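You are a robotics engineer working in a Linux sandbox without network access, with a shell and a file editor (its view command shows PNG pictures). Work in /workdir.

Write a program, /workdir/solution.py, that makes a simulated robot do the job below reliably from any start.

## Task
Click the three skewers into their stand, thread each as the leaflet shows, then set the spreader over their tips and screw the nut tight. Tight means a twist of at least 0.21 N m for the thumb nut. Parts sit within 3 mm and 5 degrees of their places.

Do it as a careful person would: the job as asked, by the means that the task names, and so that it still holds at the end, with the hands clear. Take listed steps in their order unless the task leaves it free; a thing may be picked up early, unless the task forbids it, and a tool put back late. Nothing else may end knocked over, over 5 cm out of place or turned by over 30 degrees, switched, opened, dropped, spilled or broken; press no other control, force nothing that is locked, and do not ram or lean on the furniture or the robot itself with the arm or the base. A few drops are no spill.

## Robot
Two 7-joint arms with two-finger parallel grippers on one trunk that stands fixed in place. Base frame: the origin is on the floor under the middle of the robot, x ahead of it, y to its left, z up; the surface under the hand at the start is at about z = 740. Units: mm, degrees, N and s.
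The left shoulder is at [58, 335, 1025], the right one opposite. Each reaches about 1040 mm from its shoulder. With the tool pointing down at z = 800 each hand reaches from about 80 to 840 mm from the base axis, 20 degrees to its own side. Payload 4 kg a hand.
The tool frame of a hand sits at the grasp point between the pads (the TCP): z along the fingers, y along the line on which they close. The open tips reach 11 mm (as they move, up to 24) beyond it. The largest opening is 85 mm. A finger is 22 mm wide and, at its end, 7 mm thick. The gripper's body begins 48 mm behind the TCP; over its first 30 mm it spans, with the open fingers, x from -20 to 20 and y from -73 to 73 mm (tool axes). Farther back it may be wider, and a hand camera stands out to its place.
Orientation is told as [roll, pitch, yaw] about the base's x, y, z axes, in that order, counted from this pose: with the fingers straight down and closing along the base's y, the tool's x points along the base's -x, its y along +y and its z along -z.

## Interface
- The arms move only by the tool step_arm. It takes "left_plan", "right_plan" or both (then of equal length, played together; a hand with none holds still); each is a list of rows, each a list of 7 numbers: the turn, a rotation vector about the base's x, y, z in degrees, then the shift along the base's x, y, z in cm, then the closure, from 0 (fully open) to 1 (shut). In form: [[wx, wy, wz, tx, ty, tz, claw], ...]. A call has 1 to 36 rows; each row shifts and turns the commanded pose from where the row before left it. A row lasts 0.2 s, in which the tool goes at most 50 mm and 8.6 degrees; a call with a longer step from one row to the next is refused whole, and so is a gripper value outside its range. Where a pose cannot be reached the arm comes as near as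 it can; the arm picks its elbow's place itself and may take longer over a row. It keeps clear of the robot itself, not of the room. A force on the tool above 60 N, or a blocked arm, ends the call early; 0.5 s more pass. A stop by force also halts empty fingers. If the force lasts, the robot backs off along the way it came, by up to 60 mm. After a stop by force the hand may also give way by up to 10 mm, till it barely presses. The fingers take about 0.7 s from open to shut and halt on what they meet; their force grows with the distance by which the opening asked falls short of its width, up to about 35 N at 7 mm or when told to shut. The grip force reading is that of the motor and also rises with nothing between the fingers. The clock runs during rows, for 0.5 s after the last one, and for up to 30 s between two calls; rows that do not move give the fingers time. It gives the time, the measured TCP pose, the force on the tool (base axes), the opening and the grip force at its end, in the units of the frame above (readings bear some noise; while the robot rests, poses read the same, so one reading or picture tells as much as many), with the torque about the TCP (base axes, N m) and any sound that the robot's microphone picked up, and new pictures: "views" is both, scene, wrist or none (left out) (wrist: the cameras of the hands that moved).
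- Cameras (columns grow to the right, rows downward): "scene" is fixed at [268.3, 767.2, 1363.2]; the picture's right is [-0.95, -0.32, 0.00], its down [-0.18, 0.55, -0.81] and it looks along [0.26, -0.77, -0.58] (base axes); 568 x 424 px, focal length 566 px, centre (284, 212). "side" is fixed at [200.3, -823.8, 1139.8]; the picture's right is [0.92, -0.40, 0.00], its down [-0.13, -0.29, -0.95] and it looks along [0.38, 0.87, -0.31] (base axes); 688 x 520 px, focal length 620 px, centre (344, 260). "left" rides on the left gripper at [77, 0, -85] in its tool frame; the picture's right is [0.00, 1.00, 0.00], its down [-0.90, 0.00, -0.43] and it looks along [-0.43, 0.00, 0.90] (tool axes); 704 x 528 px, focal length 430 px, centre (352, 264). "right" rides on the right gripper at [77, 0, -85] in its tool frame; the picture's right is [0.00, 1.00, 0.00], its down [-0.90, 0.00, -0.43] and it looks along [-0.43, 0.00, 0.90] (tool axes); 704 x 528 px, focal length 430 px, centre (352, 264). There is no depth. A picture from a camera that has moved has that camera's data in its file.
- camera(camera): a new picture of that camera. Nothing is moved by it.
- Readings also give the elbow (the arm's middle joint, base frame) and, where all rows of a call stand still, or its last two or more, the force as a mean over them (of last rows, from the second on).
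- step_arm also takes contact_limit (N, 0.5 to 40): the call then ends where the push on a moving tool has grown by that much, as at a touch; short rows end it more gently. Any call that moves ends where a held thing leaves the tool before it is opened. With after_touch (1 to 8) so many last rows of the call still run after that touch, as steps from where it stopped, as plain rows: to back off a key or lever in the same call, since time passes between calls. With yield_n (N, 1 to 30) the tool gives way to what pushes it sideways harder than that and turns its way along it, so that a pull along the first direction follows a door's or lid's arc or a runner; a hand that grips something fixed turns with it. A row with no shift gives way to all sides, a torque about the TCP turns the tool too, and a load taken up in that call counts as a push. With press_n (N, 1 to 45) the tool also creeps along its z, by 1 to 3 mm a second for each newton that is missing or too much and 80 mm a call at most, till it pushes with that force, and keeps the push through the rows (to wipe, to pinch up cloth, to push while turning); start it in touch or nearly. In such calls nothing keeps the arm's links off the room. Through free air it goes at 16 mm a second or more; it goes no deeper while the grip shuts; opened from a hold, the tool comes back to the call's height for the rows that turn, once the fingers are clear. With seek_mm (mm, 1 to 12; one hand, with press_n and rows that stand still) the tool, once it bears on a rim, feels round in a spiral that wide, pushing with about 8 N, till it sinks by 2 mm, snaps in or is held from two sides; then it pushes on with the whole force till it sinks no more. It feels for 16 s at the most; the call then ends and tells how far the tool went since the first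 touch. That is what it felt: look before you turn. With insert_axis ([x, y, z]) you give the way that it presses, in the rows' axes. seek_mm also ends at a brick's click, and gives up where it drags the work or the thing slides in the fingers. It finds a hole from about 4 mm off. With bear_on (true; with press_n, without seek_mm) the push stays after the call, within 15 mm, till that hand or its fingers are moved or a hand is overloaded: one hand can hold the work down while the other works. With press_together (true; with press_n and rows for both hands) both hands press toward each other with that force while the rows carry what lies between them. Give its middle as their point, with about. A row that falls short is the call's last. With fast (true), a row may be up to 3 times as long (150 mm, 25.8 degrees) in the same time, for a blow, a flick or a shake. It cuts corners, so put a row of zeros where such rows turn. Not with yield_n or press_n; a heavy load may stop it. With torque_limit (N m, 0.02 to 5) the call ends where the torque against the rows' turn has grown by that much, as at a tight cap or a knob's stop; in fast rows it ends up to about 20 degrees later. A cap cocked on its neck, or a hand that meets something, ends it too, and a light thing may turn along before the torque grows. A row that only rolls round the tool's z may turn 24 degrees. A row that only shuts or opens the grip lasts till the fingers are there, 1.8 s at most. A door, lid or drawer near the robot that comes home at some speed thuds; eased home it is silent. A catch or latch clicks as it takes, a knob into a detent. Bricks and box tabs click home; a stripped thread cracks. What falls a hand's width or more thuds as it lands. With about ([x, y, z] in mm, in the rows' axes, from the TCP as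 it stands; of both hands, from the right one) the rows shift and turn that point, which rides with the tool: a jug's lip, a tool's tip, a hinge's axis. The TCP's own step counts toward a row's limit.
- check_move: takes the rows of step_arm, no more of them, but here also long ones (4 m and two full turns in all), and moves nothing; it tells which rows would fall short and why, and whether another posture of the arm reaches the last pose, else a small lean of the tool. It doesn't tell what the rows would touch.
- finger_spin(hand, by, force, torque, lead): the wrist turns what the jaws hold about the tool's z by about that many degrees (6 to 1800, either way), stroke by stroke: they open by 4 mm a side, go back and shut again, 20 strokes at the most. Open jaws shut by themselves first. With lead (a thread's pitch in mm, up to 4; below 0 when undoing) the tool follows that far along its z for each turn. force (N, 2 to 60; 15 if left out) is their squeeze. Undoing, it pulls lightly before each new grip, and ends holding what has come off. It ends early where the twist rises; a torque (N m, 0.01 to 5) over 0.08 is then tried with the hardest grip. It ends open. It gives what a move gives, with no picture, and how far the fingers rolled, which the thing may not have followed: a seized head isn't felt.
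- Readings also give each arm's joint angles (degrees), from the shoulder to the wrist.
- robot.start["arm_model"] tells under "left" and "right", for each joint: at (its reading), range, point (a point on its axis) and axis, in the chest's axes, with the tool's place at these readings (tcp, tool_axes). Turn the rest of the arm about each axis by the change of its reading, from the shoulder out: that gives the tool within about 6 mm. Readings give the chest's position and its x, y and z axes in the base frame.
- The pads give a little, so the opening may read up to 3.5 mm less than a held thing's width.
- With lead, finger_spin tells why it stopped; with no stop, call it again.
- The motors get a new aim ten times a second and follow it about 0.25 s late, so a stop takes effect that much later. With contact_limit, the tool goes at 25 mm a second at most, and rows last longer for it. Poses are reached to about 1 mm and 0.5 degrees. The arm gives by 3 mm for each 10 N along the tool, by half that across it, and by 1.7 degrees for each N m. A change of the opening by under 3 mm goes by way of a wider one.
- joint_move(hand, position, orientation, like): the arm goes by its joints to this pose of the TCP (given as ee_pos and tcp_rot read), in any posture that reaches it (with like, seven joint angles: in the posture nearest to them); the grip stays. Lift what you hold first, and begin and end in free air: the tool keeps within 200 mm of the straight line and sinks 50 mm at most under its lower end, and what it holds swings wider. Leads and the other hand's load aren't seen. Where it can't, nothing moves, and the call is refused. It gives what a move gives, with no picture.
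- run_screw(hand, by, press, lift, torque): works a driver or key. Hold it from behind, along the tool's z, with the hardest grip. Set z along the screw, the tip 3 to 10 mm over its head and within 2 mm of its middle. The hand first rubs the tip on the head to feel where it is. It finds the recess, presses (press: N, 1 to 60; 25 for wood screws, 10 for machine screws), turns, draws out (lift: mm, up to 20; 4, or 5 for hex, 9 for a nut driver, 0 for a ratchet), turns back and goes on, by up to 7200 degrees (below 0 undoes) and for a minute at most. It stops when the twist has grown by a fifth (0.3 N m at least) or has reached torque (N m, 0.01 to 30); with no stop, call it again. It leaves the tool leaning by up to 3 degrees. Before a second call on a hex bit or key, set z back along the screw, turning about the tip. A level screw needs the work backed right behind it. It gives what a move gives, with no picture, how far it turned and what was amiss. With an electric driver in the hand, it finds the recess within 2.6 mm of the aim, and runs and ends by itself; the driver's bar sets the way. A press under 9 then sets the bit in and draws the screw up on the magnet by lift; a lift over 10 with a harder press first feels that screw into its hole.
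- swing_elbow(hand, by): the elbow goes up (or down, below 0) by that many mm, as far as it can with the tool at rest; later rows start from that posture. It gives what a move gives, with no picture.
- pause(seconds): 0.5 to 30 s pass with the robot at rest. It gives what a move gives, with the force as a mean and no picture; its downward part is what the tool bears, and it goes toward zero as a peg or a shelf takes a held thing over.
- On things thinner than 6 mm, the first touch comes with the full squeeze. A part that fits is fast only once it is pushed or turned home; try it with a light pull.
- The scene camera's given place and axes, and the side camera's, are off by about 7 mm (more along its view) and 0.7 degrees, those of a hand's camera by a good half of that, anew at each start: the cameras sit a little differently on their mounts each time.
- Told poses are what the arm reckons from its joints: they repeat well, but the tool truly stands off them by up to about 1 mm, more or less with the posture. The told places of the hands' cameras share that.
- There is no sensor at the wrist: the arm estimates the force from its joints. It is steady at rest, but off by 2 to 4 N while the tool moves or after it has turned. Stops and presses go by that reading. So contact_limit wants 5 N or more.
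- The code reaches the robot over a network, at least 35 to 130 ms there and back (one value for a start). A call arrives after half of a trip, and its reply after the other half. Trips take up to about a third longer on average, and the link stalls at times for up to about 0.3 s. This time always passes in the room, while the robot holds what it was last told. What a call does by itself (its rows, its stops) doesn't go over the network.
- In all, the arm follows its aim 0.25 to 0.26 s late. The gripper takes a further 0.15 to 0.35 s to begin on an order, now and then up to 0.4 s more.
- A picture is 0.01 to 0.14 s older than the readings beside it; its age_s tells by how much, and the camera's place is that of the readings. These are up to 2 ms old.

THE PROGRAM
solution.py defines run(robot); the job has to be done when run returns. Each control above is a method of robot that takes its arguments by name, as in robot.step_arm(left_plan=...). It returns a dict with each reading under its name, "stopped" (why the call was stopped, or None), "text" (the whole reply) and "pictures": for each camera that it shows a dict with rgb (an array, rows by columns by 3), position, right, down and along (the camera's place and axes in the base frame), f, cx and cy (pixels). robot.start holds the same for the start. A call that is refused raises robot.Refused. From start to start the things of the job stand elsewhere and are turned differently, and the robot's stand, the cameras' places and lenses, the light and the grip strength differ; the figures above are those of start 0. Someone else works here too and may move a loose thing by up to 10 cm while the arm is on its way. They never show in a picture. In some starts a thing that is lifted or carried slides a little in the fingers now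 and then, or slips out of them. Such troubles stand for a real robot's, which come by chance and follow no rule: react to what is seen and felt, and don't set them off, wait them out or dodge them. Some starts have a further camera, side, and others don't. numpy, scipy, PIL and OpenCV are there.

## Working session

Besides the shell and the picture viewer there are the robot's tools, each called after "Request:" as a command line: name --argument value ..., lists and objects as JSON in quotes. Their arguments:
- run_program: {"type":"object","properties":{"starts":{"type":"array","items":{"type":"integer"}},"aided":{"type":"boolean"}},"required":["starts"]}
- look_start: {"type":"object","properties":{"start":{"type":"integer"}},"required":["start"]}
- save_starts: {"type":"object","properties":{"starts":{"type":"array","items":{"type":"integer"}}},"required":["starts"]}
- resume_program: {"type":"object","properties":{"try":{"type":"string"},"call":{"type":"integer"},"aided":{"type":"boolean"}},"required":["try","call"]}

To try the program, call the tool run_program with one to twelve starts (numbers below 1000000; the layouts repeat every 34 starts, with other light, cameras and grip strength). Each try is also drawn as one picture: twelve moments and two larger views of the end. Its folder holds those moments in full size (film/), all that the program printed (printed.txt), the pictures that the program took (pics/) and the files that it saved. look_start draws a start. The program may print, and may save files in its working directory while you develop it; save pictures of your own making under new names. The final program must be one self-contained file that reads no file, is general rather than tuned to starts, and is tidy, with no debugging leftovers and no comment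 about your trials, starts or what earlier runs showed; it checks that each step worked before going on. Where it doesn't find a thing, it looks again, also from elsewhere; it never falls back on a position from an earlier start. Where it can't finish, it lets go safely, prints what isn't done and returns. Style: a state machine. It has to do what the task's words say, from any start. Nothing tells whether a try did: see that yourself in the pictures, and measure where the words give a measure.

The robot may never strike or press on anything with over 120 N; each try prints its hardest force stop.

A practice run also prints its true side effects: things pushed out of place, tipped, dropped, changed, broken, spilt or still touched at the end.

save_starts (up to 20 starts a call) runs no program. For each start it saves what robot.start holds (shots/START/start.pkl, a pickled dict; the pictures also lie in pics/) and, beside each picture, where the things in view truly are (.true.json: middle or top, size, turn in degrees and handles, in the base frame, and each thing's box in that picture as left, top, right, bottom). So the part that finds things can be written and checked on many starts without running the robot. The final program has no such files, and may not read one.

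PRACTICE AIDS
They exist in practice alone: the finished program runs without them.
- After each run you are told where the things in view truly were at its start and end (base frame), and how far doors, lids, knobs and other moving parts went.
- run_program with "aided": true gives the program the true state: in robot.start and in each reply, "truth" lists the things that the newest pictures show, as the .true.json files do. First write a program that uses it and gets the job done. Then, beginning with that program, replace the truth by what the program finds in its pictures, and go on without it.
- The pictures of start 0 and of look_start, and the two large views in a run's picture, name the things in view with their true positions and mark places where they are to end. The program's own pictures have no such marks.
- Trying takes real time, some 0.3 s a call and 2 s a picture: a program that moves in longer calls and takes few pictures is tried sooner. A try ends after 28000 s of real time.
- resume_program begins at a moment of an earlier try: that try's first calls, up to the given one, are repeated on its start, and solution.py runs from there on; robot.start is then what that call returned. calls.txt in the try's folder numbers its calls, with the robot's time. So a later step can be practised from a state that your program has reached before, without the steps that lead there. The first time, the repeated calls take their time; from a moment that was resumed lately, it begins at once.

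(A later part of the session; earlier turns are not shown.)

Request:
run_program --starts '[274,277,279,280,282,275,278,281,283,284,285,286]' --aided true

```text
start 274: the program ran to its end; ended at 1079 s after 352 calls; force stops 0; side effects: none; picture: runs/014_start274/film.png
truly, at the start (base frame, mm): skewer stand middle [591.0, 102.0, 817.0], turned -88.0 degrees; sausage round middle [501.0, 329.0, 755.0], turned -21.0 degrees; sausage round middle [581.0, 293.0, 756.0], turned 168.0 degrees; sausage round middle [460.0, 84.0, 750.0], turned 4.0 degrees; green pepper square middle [635.0, 261.0, 751.0], turned 74.0 degrees; green pepper square middle [341.0, 308.0, 745.0], turned 40.0 degrees; green pepper square middle [428.0, 348.0, 745.0], turned 100.0 degrees; curled shrimp middle [417.0, 31.0, 747.0], turned -2.0 degrees; curled shrimp middle [616.0, -31.0, 753.0], turned 61.0 degrees; curled shrimp middle [765.0, -202.0, 747.0], turned 114.0 degrees; red onion square middle [603.0, -102.0, 752.0], turned -75.0 degrees; red onion square middle [615.0, -191.0, 746.0], turned 145.0 degrees; red onion square middle [488.0, -163.0, 746.0], turned -77.0 degrees; cherry tomato middle [698.0, -84.0, 758.0], turned -94.0 degrees; cherry tomato middle [521.0, -37.0, 758.0], turned 175.0 degrees; cherry tomato middle [720.0, -31.0, 758.0], turned -162.0 degrees
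truly, at the end (base frame, mm): skewer stand middle [592.0, 101.0, 817.0], turned -89.0 degrees; sausage round middle [501.0, 329.0, 755.0], turned -21.0 degrees; sausage round middle [581.0, 293.0, 756.0], turned 168.0 degrees; sausage round middle [460.0, 84.0, 750.0], turned 4.0 degrees; green pepper square middle [635.0, 261.0, 751.0], turned 74.0 degrees; green pepper square middle [341.0, 308.0, 745.0], turned 40.0 degrees; green pepper square middle [428.0, 348.0, 745.0], turned 100.0 degrees; curled shrimp middle [417.0, 31.0, 747.0], turned -2.0 degrees; curled shrimp middle [616.0, -31.0, 753.0], turned 61.0 degrees; curled shrimp middle [765.0, -202.0, 747.0], turned 114.0 degrees; red onion square middle [603.0, -102.0, 752.0], turned -75.0 degrees; red onion square middle [615.0, -191.0, 746.0], turned 145.0 degrees; red onion square middle [488.0, -163.0, 746.0], turned -77.0 degrees; cherry tomato middle [698.0, -84.0, 758.0], turned -94.0 degrees; cherry tomato middle [521.0, -37.0, 758.0], turned 175.0 degrees; cherry tomato middle [720.0, -31.0, 758.0], turned -162.0 degrees
Setback: the skewer left the fingers.
Setback: the skewer left the fingers.
Not done: skewer (1), spreader (1), nut (1)

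start 277: the program ran to its end; ended at 1232 s after 354 calls; force stops 0; side effects: none; picture: runs/014_start277/film.png
truly, at the start (base frame, mm): skewer stand middle [641.0, 50.0, 817.0], turned -95.0 degrees; sausage round middle [441.0, 11.0, 750.0], turned -171.0 degrees; sausage round middle [441.0, 234.0, 750.0], turned -126.0 degrees; sausage round middle [576.0, 174.0, 756.0], turned -90.0 degrees; green pepper square middle [598.0, -144.0, 751.0], turned -16.0 degrees; green pepper square middle [677.0, 246.0, 751.0], turned -90.0 degrees; green pepper square middle [633.0, 189.0, 751.0], turned -176.0 degrees; curled shrimp middle [528.0, -108.0, 752.0], turned -132.0 degrees; curled shrimp middle [793.0, -257.0, 747.0], turned 163.0 degrees; curled shrimp middle [513.0, -43.0, 747.0], turned -98.0 degrees; red onion square middle [684.0, -127.0, 752.0], turned 51.0 degrees; red onion square middle [437.0, 79.0, 746.0], turned 154.0 degrees; red onion square middle [518.0, -214.0, 746.0], turned -157.0 degrees; cherry tomato middle [718.0, -257.0, 752.0], turned -172.0 degrees; cherry tomato middle [629.0, -241.0, 752.0], turned -131.0 degrees; cherry tomato middle [807.0, -170.0, 758.0], turned 164.0 degrees
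truly, at the end (base frame, mm): skewer stand middle [671.0, 50.0, 817.0], turned -95.0 degrees; sausage round middle [441.0, 11.0, 750.0], turned -171.0 degrees; sausage round middle [411.0, 302.0, 750.0], turned 78.0 degrees; sausage round middle [576.0, 174.0, 756.0], turned -90.0 degrees; green pepper square middle [598.0, -144.0, 751.0], turned -16.0 degrees; green pepper square middle [677.0, 246.0, 751.0], turned -90.0 degrees; green pepper square middle [633.0, 189.0, 751.0], turned -176.0 degrees; curled shrimp middle [528.0, -108.0, 752.0], turned -132.0 degrees; curled shrimp middle [793.0, -257.0, 747.0], turned 163.0 degrees; curled shrimp middle [513.0, -43.0, 747.0], turned -98.0 degrees; red onion square middle [684.0, -127.0, 752.0], turned 51.0 degrees; red onion square middle [437.0, 79.0, 746.0], turned 154.0 degrees; red onion square middle [523.0, -212.0, 746.0], turned -153.0 degrees; cherry tomato middle [718.0, -257.0, 752.0], turned -172.0 degrees; cherry tomato middle [629.0, -241.0, 752.0], turned -131.0 degrees; cherry tomato middle [807.0, -170.0, 758.0], turned 164.0 degrees
Setback: the fingers did not get hold of the skewer.
Setback: the left arm was stopped: stopped in row 27 (left hand): the arm was blocked (upper arm on something outside); the commanded pose is now the measured one.
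Setback: the left arm was stopped: stopped in row 26 (left hand): the arm was blocked (upper arm on something outside); the commanded pose is now the measured one.
Setback: the right arm was stopped: stopped in row 30 (right hand): the arm was blocked (upper arm on something outside); the commanded pose is now the measured one.
Setback: the nut left the fingers.
Setback: the fingers met something above the nut.
The skewers are threaded, the spreader is on and the nut is tight.

start 279: the program ran to its end; ended at 814 s after 216 calls; force stops 0; side effects: none; picture: runs/014_start279/film.png
truly, at the start (base frame, mm): skewer stand middle [581.0, 50.0, 817.0], turned -90.0 degrees; sausage round middle [479.0, -80.0, 756.0], turned 41.0 degrees; sausage round middle [431.0, 84.0, 750.0], turned 50.0 degrees; sausage round middle [398.0, 281.0, 750.0], turned -140.0 degrees; green pepper square middle [499.0, 188.0, 751.0], turned 113.0 degrees; green pepper square middle [627.0, 246.0, 751.0], turned -90.0 degrees; green pepper square middle [627.0, 184.0, 751.0], turned -81.0 degrees; curled shrimp middle [383.0, -82.0, 747.0], turned 69.0 degrees; curled shrimp middle [695.0, -237.0, 747.0], turned -38.0 degrees; curled shrimp middle [747.0, -99.0, 753.0], turned 63.0 degrees; red onion square middle [617.0, -99.0, 752.0], turned 8.0 degrees; red onion square middle [428.0, 200.0, 746.0], turned -127.0 degrees; red onion square middle [578.0, -211.0, 746.0], turned -130.0 degrees; cherry tomato middle [761.0, -215.0, 752.0], turned -161.0 degrees; cherry tomato middle [485.0, -153.0, 758.0], turned -159.0 degrees; cherry tomato middle [575.0, 163.0, 758.0], turned -88.0 degrees
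truly, at the end (base frame, mm): skewer stand middle [552.0, 41.0, 817.0], turned -92.0 degrees; sausage round middle [479.0, -80.0, 756.0], turned 41.0 degrees; sausage round middle [431.0, 84.0, 750.0], turned 50.0 degrees; sausage round middle [398.0, 281.0, 750.0], turned -140.0 degrees; green pepper square middle [499.0, 188.0, 751.0], turned 113.0 degrees; green pepper square middle [627.0, 246.0, 751.0], turned -90.0 degrees; green pepper square middle [627.0, 185.0, 751.0], turned -81.0 degrees; curled shrimp middle [383.0, -82.0, 747.0], turned 69.0 degrees; curled shrimp middle [695.0, -237.0, 747.0], turned -38.0 degrees; curled shrimp middle [747.0, -99.0, 753.0], turned 63.0 degrees; red onion square middle [617.0, -99.0, 752.0], turned 8.0 degrees; red onion square middle [428.0, 200.0, 746.0], turned -127.0 degrees; red onion square middle [578.0, -211.0, 746.0], turned -130.0 degrees; cherry tomato middle [761.0, -215.0, 752.0], turned -161.0 degrees; cherry tomato middle [485.0, -153.0, 758.0], turned -159.0 degrees; cherry tomato middle [575.0, 163.0, 758.0], turned -88.0 degrees
Setback: the skewer left the fingers.
Setback: the left arm was stopped: stopped in row 27 (left hand): the arm was blocked (upper arm on something outside); the commanded pose is now the measured one.
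Setback: the left arm was stopped: stopped in row 24 (left hand): the arm was blocked (upper arm on something outside); the commanded pose is now the measured one.
Setback: the right arm was stopped: stopped in row 28 (right hand): the arm was blocked; the commanded pose is now the measured one.
Setback: the right arm was stopped: stopped in row 24 (right hand): the arm was blocked (upper arm on something outside); the commanded pose is now the measured one.
The skewers are threaded, the spreader is on and the nut is tight.

start 280: the program ran to its end; ended at 1505 s after 471 calls; force stops 0; side effects: none; picture: runs/014_start280/film.png
truly, at the start (base frame, mm): skewer stand middle [573.0, 51.0, 817.0], turned -93.0 degrees; sausage round middle [413.0, -11.0, 750.0], turned -100.0 degrees; sausage round middle [394.0, 145.0, 750.0], turned 136.0 degrees; sausage round middle [516.0, 257.0, 756.0], turned 74.0 degrees; green pepper square middle [373.0, 81.0, 745.0], turned -160.0 degrees; green pepper square middle [612.0, 258.0, 751.0], turned -87.0 degrees; green pepper square middle [615.0, 196.0, 751.0], turned -78.0 degrees; curled shrimp middle [386.0, -108.0, 747.0], turned -45.0 degrees; curled shrimp middle [542.0, -223.0, 747.0], turned -74.0 degrees; curled shrimp middle [412.0, -213.0, 747.0], turned 146.0 degrees; red onion square middle [729.0, -273.0, 746.0], turned 145.0 degrees; red onion square middle [696.0, -104.0, 752.0], turned -88.0 degrees; red onion square middle [652.0, -266.0, 746.0], turned -166.0 degrees; cherry tomato middle [619.0, -193.0, 752.0], turned 116.0 degrees; cherry tomato middle [689.0, -212.0, 752.0], turned -120.0 degrees; cherry tomato middle [564.0, -117.0, 758.0], turned 42.0 degrees
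truly, at the end (base frame, mm): skewer stand middle [572.0, 51.0, 817.0], turned -93.0 degrees; sausage round middle [413.0, -11.0, 750.0], turned -100.0 degrees; sausage round middle [394.0, 145.0, 750.0], turned 136.0 degrees; sausage round middle [516.0, 257.0, 756.0], turned 74.0 degrees; green pepper square middle [373.0, 81.0, 745.0], turned -160.0 degrees; green pepper square middle [612.0, 258.0, 751.0], turned -87.0 degrees; green pepper square middle [615.0, 196.0, 751.0], turned -78.0 degrees; curled shrimp middle [386.0, -108.0, 747.0], turned -45.0 degrees; curled shrimp middle [542.0, -223.0, 747.0], turned -74.0 degrees; curled shrimp middle [412.0, -213.0, 747.0], turned 146.0 degrees; red onion square middle [729.0, -273.0, 746.0], turned 145.0 degrees; red onion square middle [694.0, -101.0, 752.0], turned -88.0 degrees; red onion square middle [652.0, -266.0, 746.0], turned -166.0 degrees; cherry tomato middle [619.0, -193.0, 752.0], turned 116.0 degrees; cherry tomato middle [689.0, -212.0, 752.0], turned -120.0 degrees; cherry tomato middle [561.0, -110.0, 758.0], turned 38.0 degrees
Setback: the skewer left the fingers.
Setback: the stand is not in sight.
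Setback: the skewer left the fingers.
Setback: the skewer left the fingers.
Setback: the fingers met something above the skewer.
Setback: the fingers met something above the skewer.
Setback: the skewer did not click in.
Setback: the skewer left the fingers.
DEV CAP
Not done: skewer (1), spreader (1), nut (1)

start 282: the program ran to its end; ended at 1511 s after 592 calls; force stops 0; side effects: none; picture: runs/014_start282/film.png
truly, at the start (base frame, mm): skewer stand middle [581.0, 50.0, 817.0], turned -90.0 degrees; sausage round middle [405.0, 310.0, 750.0], turned -98.0 degrees; sausage round middle [501.0, 256.0, 756.0], turned 66.0 degrees; sausage round middle [359.0, 166.0, 750.0], turned 39.0 degrees; green pepper square middle [624.0, 247.0, 751.0], turned -91.0 degrees; green pepper square middle [563.0, 264.0, 751.0], turned -10.0 degrees; green pepper square middle [634.0, 186.0, 751.0], turned -80.0 degrees; curled shrimp middle [457.0, -200.0, 747.0], turned -143.0 degrees; curled shrimp middle [423.0, 8.0, 747.0], turned -18.0 degrees; curled shrimp middle [675.0, -165.0, 752.0], turned 20.0 degrees; red onion square middle [546.0, -224.0, 746.0], turned -106.0 degrees; red onion square middle [389.0, -119.0, 746.0], turned -159.0 degrees; red onion square middle [450.0, 90.0, 746.0], turned 31.0 degrees; cherry tomato middle [681.0, -283.0, 752.0], turned 61.0 degrees; cherry tomato middle [791.0, -272.0, 752.0], turned -91.0 degrees; cherry tomato middle [643.0, -69.0, 758.0], turned -12.0 degrees
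truly, at the end (base frame, mm): skewer stand middle [581.0, 50.0, 817.0], turned -90.0 degrees; sausage round middle [632.0, 49.0, 778.0], turned -109.0 degrees; sausage round middle [555.0, 4.0, 778.0], turned -151.0 degrees; sausage round middle [554.0, 95.0, 778.0], turned 20.0 degrees; green pepper square middle [555.0, 4.0, 794.0], turned -118.0 degrees; green pepper square middle [554.0, 94.0, 794.0], turned -59.0 degrees; green pepper square middle [634.0, 50.0, 794.0], turned -91.0 degrees; curled shrimp middle [457.0, -200.0, 747.0], turned -143.0 degrees; curled shrimp middle [602.0, -8.0, 755.0], turned -69.0 degrees; curled shrimp middle [675.0, -165.0, 752.0], turned 20.0 degrees; red onion square middle [546.0, -224.0, 746.0], turned -106.0 degrees; red onion square middle [389.0, -119.0, 746.0], turned -159.0 degrees; red onion square middle [450.0, 90.0, 746.0], turned 31.0 degrees; cherry tomato middle [681.0, -283.0, 752.0], turned 61.0 degrees; cherry tomato middle [791.0, -272.0, 752.0], turned -91.0 degrees; cherry tomato middle [643.0, -69.0, 758.0], turned -12.0 degrees
Setback: the sausage left the fingers.
Setback: the sausage left the fingers.
Setback: the pepper left the fingers.
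Setback: the fingers did not get hold of the pepper.
Setback: the fingers did not get hold of the pepper.
Setback: the fingers did not get hold of the pepper.
Setback: the fingers did not get hold of the pepper.
Setback: the fingers did not get hold of the pepper.
Setback: the fingers did not get hold of the pepper.
Setback: the pepper left the fingers.
Setback: the pepper left the fingers.
Setback: the pepper left the fingers.
Setback: the shrimp left the fingers.
DEV CAP
Not done: shrimp (3), onion (3), tomato (3), spreader (1), nut (1)

start 275: the program ran to its end; ended at 1508 s after 577 calls; force stops 0; side effects: none; picture: runs/014_start275/film.png
truly, at the start (base frame, mm): skewer stand middle [631.0, 100.0, 817.0], turned -90.0 degrees; sausage round middle [618.0, 243.0, 756.0], turned -67.0 degrees; sausage round middle [397.0, 169.0, 750.0], turned -164.0 degrees; sausage round middle [605.0, 298.0, 756.0], turned -2.0 degrees; green pepper square middle [478.0, 306.0, 745.0], turned 167.0 degrees; green pepper square middle [677.0, 296.0, 751.0], turned -90.0 degrees; green pepper square middle [470.0, 178.0, 745.0], turned 113.0 degrees; curled shrimp middle [400.0, -75.0, 747.0], turned 141.0 degrees; curled shrimp middle [555.0, -19.0, 753.0], turned 86.0 degrees; curled shrimp middle [430.0, 24.0, 747.0], turned -167.0 degrees; red onion square middle [679.0, -188.0, 746.0], turned 29.0 degrees; red onion square middle [765.0, -198.0, 746.0], turned 160.0 degrees; red onion square middle [553.0, -101.0, 752.0], turned -26.0 degrees; cherry tomato middle [747.0, -68.0, 758.0], turned 2.0 degrees; cherry tomato middle [471.0, -59.0, 752.0], turned 153.0 degrees; cherry tomato middle [819.0, -211.0, 752.0], turned 127.0 degrees
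truly, at the end (base frame, mm): skewer stand middle [633.0, 100.0, 817.0], turned -89.0 degrees; sausage round middle [684.0, 100.0, 778.0], turned -57.0 degrees; sausage round middle [605.0, 144.0, 778.0], turned 162.0 degrees; sausage round middle [608.0, 53.0, 778.0], turned -133.0 degrees; green pepper square middle [607.0, 145.0, 794.0], turned 121.0 degrees; green pepper square middle [607.0, 53.0, 794.0], turned 62.0 degrees; green pepper square middle [684.0, 100.0, 794.0], turned 91.0 degrees; curled shrimp middle [605.0, 86.0, 755.0], turned -89.0 degrees; curled shrimp middle [606.0, 147.0, 806.0], turned 29.0 degrees; curled shrimp middle [686.0, 100.0, 806.0], turned -86.0 degrees; red onion square middle [679.0, -188.0, 746.0], turned 29.0 degrees; red onion square middle [765.0, -198.0, 746.0], turned 160.0 degrees; red onion square middle [553.0, -100.0, 752.0], turned -26.0 degrees; cherry tomato middle [747.0, -67.0, 758.0], turned 2.0 degrees; cherry tomato middle [471.0, -59.0, 752.0], turned 153.0 degrees; cherry tomato middle [819.0, -211.0, 752.0], turned 127.0 degrees
Setback: the sausage left the fingers.
Setback: the sausage left the fingers.
Setback: the fingers did not get hold of the sausage.
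Setback: the pepper left the fingers.
Setback: the fingers did not get hold of the pepper.
Setback: the stand is not in sight.
Setback: the pepper left the fingers.
Setback: the shrimp left the fingers.
Setback: the fingers did not get hold of the shrimp.
Setback: the fingers did not get hold of the shrimp.
DEV CAP
Not done: shrimp (1), onion (3), tomato (3), spreader (1), nut (1)

start 278: the program ran to its end; ended at 1527 s after 595 calls; force stops 0; side effects: none; picture: runs/014_start278/film.png
truly, at the start (base frame, mm): skewer stand middle [631.0, 50.0, 817.0], turned -90.0 degrees; sausage round middle [487.0, 241.0, 750.0], turned -145.0 degrees; sausage round middle [574.0, 171.0, 756.0], turned 59.0 degrees; sausage round middle [643.0, 251.0, 756.0], turned 47.0 degrees; green pepper square middle [568.0, 259.0, 751.0], turned -44.0 degrees; green pepper square middle [456.0, 35.0, 745.0], turned 131.0 degrees; green pepper square middle [437.0, 104.0, 745.0], turned -175.0 degrees; curled shrimp middle [545.0, -159.0, 753.0], turned -61.0 degrees; curled shrimp middle [665.0, -81.0, 753.0], turned -5.0 degrees; curled shrimp middle [454.0, -186.0, 747.0], turned 38.0 degrees; red onion square middle [785.0, -144.0, 752.0], turned -86.0 degrees; red onion square middle [527.0, -225.0, 746.0], turned -176.0 degrees; red onion square middle [398.0, 27.0, 746.0], turned 72.0 degrees; cherry tomato middle [567.0, -79.0, 758.0], turned 57.0 degrees; cherry tomato middle [730.0, -214.0, 752.0], turned -47.0 degrees; cherry tomato middle [870.0, -212.0, 752.0], turned -53.0 degrees
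truly, at the end (base frame, mm): skewer stand middle [631.0, 50.0, 817.0], turned -90.0 degrees; sausage round middle [604.0, 96.0, 778.0], turned -162.0 degrees; sausage round middle [605.0, 6.0, 778.0], turned -110.0 degrees; sausage round middle [683.0, 52.0, 778.0], turned 42.0 degrees; green pepper square middle [683.0, 52.0, 794.0], turned 0.0 degrees; green pepper square middle [604.0, 5.0, 794.0], turned 149.0 degrees; green pepper square middle [605.0, 96.0, 794.0], turned 122.0 degrees; curled shrimp middle [602.0, 4.0, 806.0], turned 144.0 degrees; curled shrimp middle [685.0, 51.0, 806.0], turned -89.0 degrees; curled shrimp middle [605.0, 99.0, 805.0], turned -167.0 degrees; red onion square middle [682.0, 50.0, 818.0], turned -92.0 degrees; red onion square middle [606.0, 95.0, 817.0], turned 118.0 degrees; red onion square middle [620.0, 76.0, 763.0], turned -59.0 degrees; cherry tomato middle [574.0, -86.0, 758.0], turned 56.0 degrees; cherry tomato middle [730.0, -214.0, 752.0], turned -47.0 degrees; cherry tomato middle [870.0, -212.0, 752.0], turned -53.0 degrees
Setback: the sausage left the fingers.
Setback: the shrimp left the fingers.
Setback: the shrimp left the fingers.
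Setback: the fingers did not get hold of the shrimp.
Setback: the fingers did not get hold of the shrimp.
Setback: the fingers did not get hold of the shrimp.
Setback: the onion left the fingers.
Setback: the onion left the fingers.
Setback: the onion is not where it was seen.
DEV CAP
Not done: onion (1), tomato (3), spreader (1), nut (1)

start 281: the program ran to its end; ended at 1510 s after 582 calls; force stops 0; side effects: none; picture: runs/014_start281/film.png
truly, at the start (base frame, mm): skewer stand middle [576.0, -47.0, 817.0], turned -91.0 degrees; sausage round middle [374.0, 102.0, 750.0], turned -143.0 degrees; sausage round middle [375.0, 211.0, 750.0], turned -176.0 degrees; sausage round middle [552.0, 91.0, 756.0], turned -10.0 degrees; green pepper square middle [553.0, -183.0, 751.0], turned 21.0 degrees; green pepper square middle [624.0, 178.0, 750.0], turned 133.0 degrees; green pepper square middle [490.0, 76.0, 751.0], turned -4.0 degrees; curled shrimp middle [366.0, -155.0, 747.0], turned 152.0 degrees; curled shrimp middle [686.0, -177.0, 753.0], turned -134.0 degrees; curled shrimp middle [382.0, -231.0, 747.0], turned 9.0 degrees; red onion square middle [550.0, -362.0, 746.0], turned 153.0 degrees; red onion square middle [483.0, -338.0, 746.0], turned 118.0 degrees; red onion square middle [744.0, -327.0, 746.0], turned 103.0 degrees; cherry tomato middle [415.0, -86.0, 752.0], turned 61.0 degrees; cherry tomato middle [621.0, -187.0, 758.0], turned 89.0 degrees; cherry tomato middle [497.0, -175.0, 758.0], turned -118.0 degrees
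truly, at the end (base frame, mm): skewer stand middle [576.0, -48.0, 817.0], turned -91.0 degrees; sausage round middle [629.0, -48.0, 778.0], turned -127.0 degrees; sausage round middle [551.0, -2.0, 778.0], turned 168.0 degrees; sausage round middle [550.0, -93.0, 778.0], turned -70.0 degrees; green pepper square middle [628.0, -49.0, 794.0], turned -2.0 degrees; green pepper square middle [550.0, -1.0, 794.0], turned 114.0 degrees; green pepper square middle [548.0, -92.0, 794.0], turned -51.0 degrees; curled shrimp middle [548.0, 0.0, 806.0], turned 76.0 degrees; curled shrimp middle [629.0, -49.0, 806.0], turned -89.0 degrees; curled shrimp middle [548.0, -96.0, 805.0], turned -27.0 degrees; red onion square middle [551.0, -3.0, 817.0], turned -152.0 degrees; red onion square middle [627.0, -49.0, 818.0], turned 86.0 degrees; red onion square middle [544.0, -57.0, 754.0], turned -115.0 degrees; cherry tomato middle [415.0, -86.0, 752.0], turned 61.0 degrees; cherry tomato middle [621.0, -187.0, 758.0], turned 89.0 degrees; cherry tomato middle [497.0, -175.0, 758.0], turned -118.0 degrees
Setback: the sausage left the fingers.
Setback: the sausage left the fingers.
Setback: the sausage left the fingers.
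Setback: the pepper left the fingers.
Setback: the shrimp is not where it was seen.
Setback: the shrimp left the fingers.
Setback: the onion left the fingers.
Setback: the onion left the fingers.
DEV CAP
Not done: onion (1), tomato (3), spreader (1), nut (1)

start 283: the program ran to its end; ended at 1107 s after 399 calls; force stops 0; side effects: none; picture: runs/014_start283/film.png
truly, at the start (base frame, mm): skewer stand middle [581.0, 0.0, 817.0], turned -90.0 degrees; sausage round middle [458.0, -73.0, 750.0], turned -41.0 degrees; sausage round middle [370.0, 143.0, 750.0], turned -26.0 degrees; sausage round middle [565.0, 185.0, 756.0], turned -104.0 degrees; green pepper square middle [386.0, 13.0, 745.0], turned 104.0 degrees; green pepper square middle [406.0, 254.0, 745.0], turned -96.0 degrees; green pepper square middle [714.0, -121.0, 751.0], turned -61.0 degrees; curled shrimp middle [401.0, -146.0, 747.0], turned -172.0 degrees; curled shrimp middle [724.0, -296.0, 747.0], turned -60.0 degrees; curled shrimp middle [530.0, -132.0, 753.0], turned 44.0 degrees; red onion square middle [484.0, -266.0, 746.0], turned -62.0 degrees; red onion square middle [553.0, -267.0, 746.0], turned 7.0 degrees; red onion square middle [638.0, -182.0, 752.0], turned 26.0 degrees; cherry tomato middle [398.0, -70.0, 752.0], turned 49.0 degrees; cherry tomato middle [654.0, -297.0, 752.0], turned -7.0 degrees; cherry tomato middle [546.0, -321.0, 752.0], turned -130.0 degrees
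truly, at the end (base frame, mm): skewer stand middle [552.0, -16.0, 817.0], turned -70.0 degrees; sausage round middle [511.0, 17.0, 778.0], turned 15.0 degrees; sausage round middle [601.0, 2.0, 778.0], turned -38.0 degrees; sausage round middle [526.0, -23.0, 758.0], turned -132.0 degrees; green pepper square middle [386.0, 13.0, 745.0], turned 104.0 degrees; green pepper square middle [406.0, 254.0, 745.0], turned -96.0 degrees; green pepper square middle [714.0, -121.0, 751.0], turned -61.0 degrees; curled shrimp middle [401.0, -146.0, 747.0], turned -172.0 degrees; curled shrimp middle [724.0, -296.0, 747.0], turned -60.0 degrees; curled shrimp middle [530.0, -132.0, 753.0], turned 44.0 degrees; red onion square middle [484.0, -266.0, 746.0], turned -62.0 degrees; red onion square middle [553.0, -267.0, 746.0], turned 7.0 degrees; red onion square middle [638.0, -182.0, 752.0], turned 26.0 degrees; cherry tomato middle [398.0, -70.0, 752.0], turned 49.0 degrees; cherry tomato middle [654.0, -297.0, 752.0], turned -7.0 degrees; cherry tomato middle [546.0, -321.0, 752.0], turned -130.0 degrees
Setback: the sausage left the fingers.
Setback: the fingers did not get hold of the sausage.
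Setback: the fingers did not get hold of the sausage.
Setback: the fingers did not get hold of the sausage.
Setback: the fingers did not get hold of the sausage.
Not done: sausage (1), pepper (3), shrimp (3), onion (3), tomato (3), spreader (1), nut (1)

start 284: the program ran to its end; ended at 1294 s after 513 calls; force stops 0; side effects: none; picture: runs/014_start284/film.png
truly, at the start (base frame, mm): skewer stand middle [584.0, -1.0, 817.0], turned -91.0 degrees; sausage round middle [575.0, 208.0, 756.0], turned -124.0 degrees; sausage round middle [503.0, 134.0, 756.0], turned -90.0 degrees; sausage round middle [383.0, 252.0, 750.0], turned 3.0 degrees; green pepper square middle [407.0, 162.0, 745.0], turned 114.0 degrees; green pepper square middle [439.0, 103.0, 745.0], turned -114.0 degrees; green pepper square middle [627.0, 134.0, 751.0], turned -81.0 degrees; curled shrimp middle [589.0, -260.0, 747.0], turned -56.0 degrees; curled shrimp middle [640.0, -129.0, 753.0], turned 64.0 degrees; curled shrimp middle [562.0, -135.0, 753.0], turned 119.0 degrees; red onion square middle [435.0, -13.0, 746.0], turned -156.0 degrees; red onion square middle [340.0, -124.0, 746.0], turned 60.0 degrees; red onion square middle [414.0, -179.0, 746.0], turned 113.0 degrees; cherry tomato middle [416.0, -253.0, 752.0], turned -18.0 degrees; cherry tomato middle [752.0, -286.0, 752.0], turned -137.0 degrees; cherry tomato middle [736.0, -149.0, 758.0], turned -69.0 degrees
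truly, at the end (base frame, mm): skewer stand middle [594.0, -9.0, 817.0], turned -90.0 degrees; sausage round middle [570.0, 36.0, 778.0], turned -134.0 degrees; sausage round middle [646.0, -9.0, 778.0], turned -114.0 degrees; sausage round middle [568.0, -54.0, 778.0], turned 27.0 degrees; green pepper square middle [568.0, -55.0, 794.0], turned 150.0 degrees; green pepper square middle [569.0, 35.0, 794.0], turned -148.0 degrees; green pepper square middle [646.0, -9.0, 794.0], turned -90.0 degrees; curled shrimp middle [648.0, -10.0, 806.0], turned -89.0 degrees; curled shrimp middle [542.0, 26.0, 755.0], turned -128.0 degrees; curled shrimp middle [568.0, 38.0, 806.0], turned 27.0 degrees; red onion square middle [435.0, -13.0, 746.0], turned -156.0 degrees; red onion square middle [340.0, -124.0, 746.0], turned 60.0 degrees; red onion square middle [414.0, -179.0, 746.0], turned 113.0 degrees; cherry tomato middle [416.0, -253.0, 752.0], turned -18.0 degrees; cherry tomato middle [752.0, -286.0, 752.0], turned -137.0 degrees; cherry tomato middle [736.0, -149.0, 758.0], turned -69.0 degrees
Setback: the fingers did not get hold of the sausage.
Setback: the shrimp left the fingers.
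Setback: the fingers did not get hold of the shrimp.
Setback: the fingers did not get hold of the shrimp.
Setback: the fingers did not get hold of the shrimp.
Setback: the fingers did not get hold of the shrimp.
Setback: the left arm fell short.
Setback: the left arm fell short.
Setback: the left arm fell short.
Setback: the left arm fell short.
Setback: the left arm fell short.
Setback: the left arm fell short.
Setback: the left arm fell short.
Not done: shrimp (1), onion (3), tomato (3), spreader (1), nut (1)

start 285: the program ran to its end; ended at 1184 s after 452 calls; force stops 0; side effects: none; picture: runs/014_start285/film.png
truly, at the start (base frame, mm): skewer stand middle [631.0, 50.0, 817.0], turned -90.0 degrees; sausage round middle [432.0, -25.0, 750.0], turned -161.0 degrees; sausage round middle [508.0, 48.0, 750.0], turned -29.0 degrees; sausage round middle [444.0, 84.0, 750.0], turned 58.0 degrees; green pepper square middle [460.0, 240.0, 745.0], turned 63.0 degrees; green pepper square middle [548.0, 210.0, 751.0], turned -26.0 degrees; green pepper square middle [669.0, 228.0, 751.0], turned -82.0 degrees; curled shrimp middle [519.0, -224.0, 747.0], turned -38.0 degrees; curled shrimp middle [677.0, -222.0, 747.0], turned -174.0 degrees; curled shrimp middle [759.0, -241.0, 747.0], turned -3.0 degrees; red onion square middle [453.0, -135.0, 746.0], turned -118.0 degrees; red onion square middle [807.0, -99.0, 752.0], turned 155.0 degrees; red onion square middle [677.0, -112.0, 752.0], turned -109.0 degrees; cherry tomato middle [678.0, 171.0, 758.0], turned 177.0 degrees; cherry tomato middle [615.0, -154.0, 758.0], turned 70.0 degrees; cherry tomato middle [593.0, -232.0, 752.0], turned 74.0 degrees
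truly, at the end (base frame, mm): skewer stand middle [631.0, 50.0, 817.0], turned -90.0 degrees; sausage round middle [605.0, 95.0, 778.0], turned -159.0 degrees; sausage round middle [604.0, 5.0, 778.0], turned 27.0 degrees; sausage round middle [682.0, 51.0, 778.0], turned 25.0 degrees; green pepper square middle [604.0, 95.0, 794.0], turned 28.0 degrees; green pepper square middle [684.0, 50.0, 794.0], turned 0.0 degrees; green pepper square middle [605.0, 4.0, 794.0], turned -120.0 degrees; curled shrimp middle [684.0, 50.0, 806.0], turned -89.0 degrees; curled shrimp middle [603.0, 96.0, 806.0], turned 30.0 degrees; curled shrimp middle [660.0, 92.0, 755.0], turned -101.0 degrees; red onion square middle [453.0, -135.0, 746.0], turned -118.0 degrees; red onion square middle [807.0, -99.0, 752.0], turned 155.0 degrees; red onion square middle [677.0, -112.0, 752.0], turned -109.0 degrees; cherry tomato middle [682.0, 171.0, 758.0], turned 177.0 degrees; cherry tomato middle [615.0, -154.0, 758.0], turned 70.0 degrees; cherry tomato middle [593.0, -232.0, 752.0], turned 74.0 degrees
Setback: the sausage is not where it was seen.
Setback: the shrimp left the fingers.
Setback: the fingers did not get hold of the shrimp.
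Setback: the shrimp is not where it was seen.
Not done: shrimp (1), onion (3), tomato (3), spreader (1), nut (1)

start 286: the program ran to its end; ended at 1524 s after 579 calls; force stops 0; side effects: none; picture: runs/014_start286/film.png
truly, at the start (base frame, mm): skewer stand middle [581.0, 0.0, 817.0], turned -90.0 degrees; sausage round middle [503.0, 196.0, 756.0], turned -99.0 degrees; sausage round middle [503.0, 134.0, 756.0], turned -90.0 degrees; sausage round middle [603.0, 230.0, 755.0], turned 10.0 degrees; green pepper square middle [609.0, 130.0, 751.0], turned 64.0 degrees; green pepper square middle [338.0, 225.0, 745.0], turned -57.0 degrees; green pepper square middle [420.0, 174.0, 745.0], turned 69.0 degrees; curled shrimp middle [729.0, -127.0, 753.0], turned -128.0 degrees; curled shrimp middle [627.0, -143.0, 753.0], turned 148.0 degrees; curled shrimp middle [411.0, 44.0, 747.0], turned 152.0 degrees; red onion square middle [370.0, -86.0, 746.0], turned -69.0 degrees; red onion square middle [440.0, -140.0, 746.0], turned -71.0 degrees; red onion square middle [594.0, -204.0, 752.0], turned 104.0 degrees; cherry tomato middle [741.0, -188.0, 758.0], turned 167.0 degrees; cherry tomato middle [579.0, -282.0, 752.0], turned 91.0 degrees; cherry tomato middle [652.0, -280.0, 752.0], turned -10.0 degrees
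truly, at the end (base frame, mm): skewer stand middle [564.0, -14.0, 817.0], turned -79.0 degrees; sausage round middle [614.0, -4.0, 778.0], turned -52.0 degrees; sausage round middle [529.0, 26.0, 778.0], turned -106.0 degrees; sausage round middle [546.0, -62.0, 778.0], turned 10.0 degrees; green pepper square middle [614.0, -4.0, 794.0], turned 99.0 degrees; green pepper square middle [547.0, -62.0, 794.0], turned -109.0 degrees; green pepper square middle [528.0, 26.0, 794.0], turned 19.0 degrees; curled shrimp middle [545.0, -64.0, 806.0], turned 163.0 degrees; curled shrimp middle [526.0, 28.0, 806.0], turned 30.0 degrees; curled shrimp middle [616.0, -3.0, 806.0], turned -73.0 degrees; red onion square middle [531.0, 26.0, 817.0], turned -52.0 degrees; red onion square middle [614.0, -4.0, 818.0], turned -81.0 degrees; red onion square middle [529.0, -4.0, 763.0], turned 118.0 degrees; cherry tomato middle [741.0, -187.0, 758.0], turned 167.0 degrees; cherry tomato middle [579.0, -282.0, 752.0], turned 91.0 degrees; cherry tomato middle [652.0, -280.0, 752.0], turned -10.0 degrees
Setback: the onion left the fingers.
Setback: the onion is not where it was seen.
Setback: the onion is not where it was seen.
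Setback: the onion is not where it was seen.
Setback: the onion is not where it was seen.
Setback: the onion is not where it was seen.
Setback: the onion is not where it was seen.
Setback: the onion is not where it was seen.
Setback: the onion is not where it was seen.
DEV CAP
Not done: onion (1), tomato (3), spreader (1), nut (1)
```

```bash
cd /workdir && ls && wc -l src/*.py && ls runs | tail -20 && cat build.sh && cat dev/lg.sh
```

```text
build.sh
dev
pics
runs
shots
solution.py
src
src_v0
src_v1
src_v2
src_v3
src_v4
start0
view
  122 src/p1.py
  255 src/p2.py
  633 src/p3.py
  293 src/p4.py
  139 src/p5.py
  418 src/p6.py
 1860 total
013_start276
013_start289
013_start290
013_start292
013_start294
013_start300
013_start302
013_start304
014_start274
014_start275
014_start277
014_start278
014_start279
014_start280
014_start281
014_start282
014_start283
014_start284
014_start285
014_start286
cd /workdir; cat src/p[0-9]*.py > dev/sol.py
if [ "$1" = dev ]; then (cat dev/sol.py; echo "DROP={}; STOP=20; SPECIAL={}; MODES={}; CAP=1700; $2"; cat dev/devtail.py) > solution.py; fi
if [ "$1" = final ]; then cp dev/sol.py solution.py; fi
# brief log
grep -v '^   #' $1/log.txt | grep -v -E '^== (choose|approach|close_in|recover|align|carry|check|take|search)|track_stand|measure: from block' | sed -E 's/ \| fits.*//; s/^  stand .*LEADS/  LEADS/; s/ cpu [0-9]+//; s/ +/ /g; s/(\.[0-9][0-9])[0-9]+/\1/' | cut -c1-170
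```

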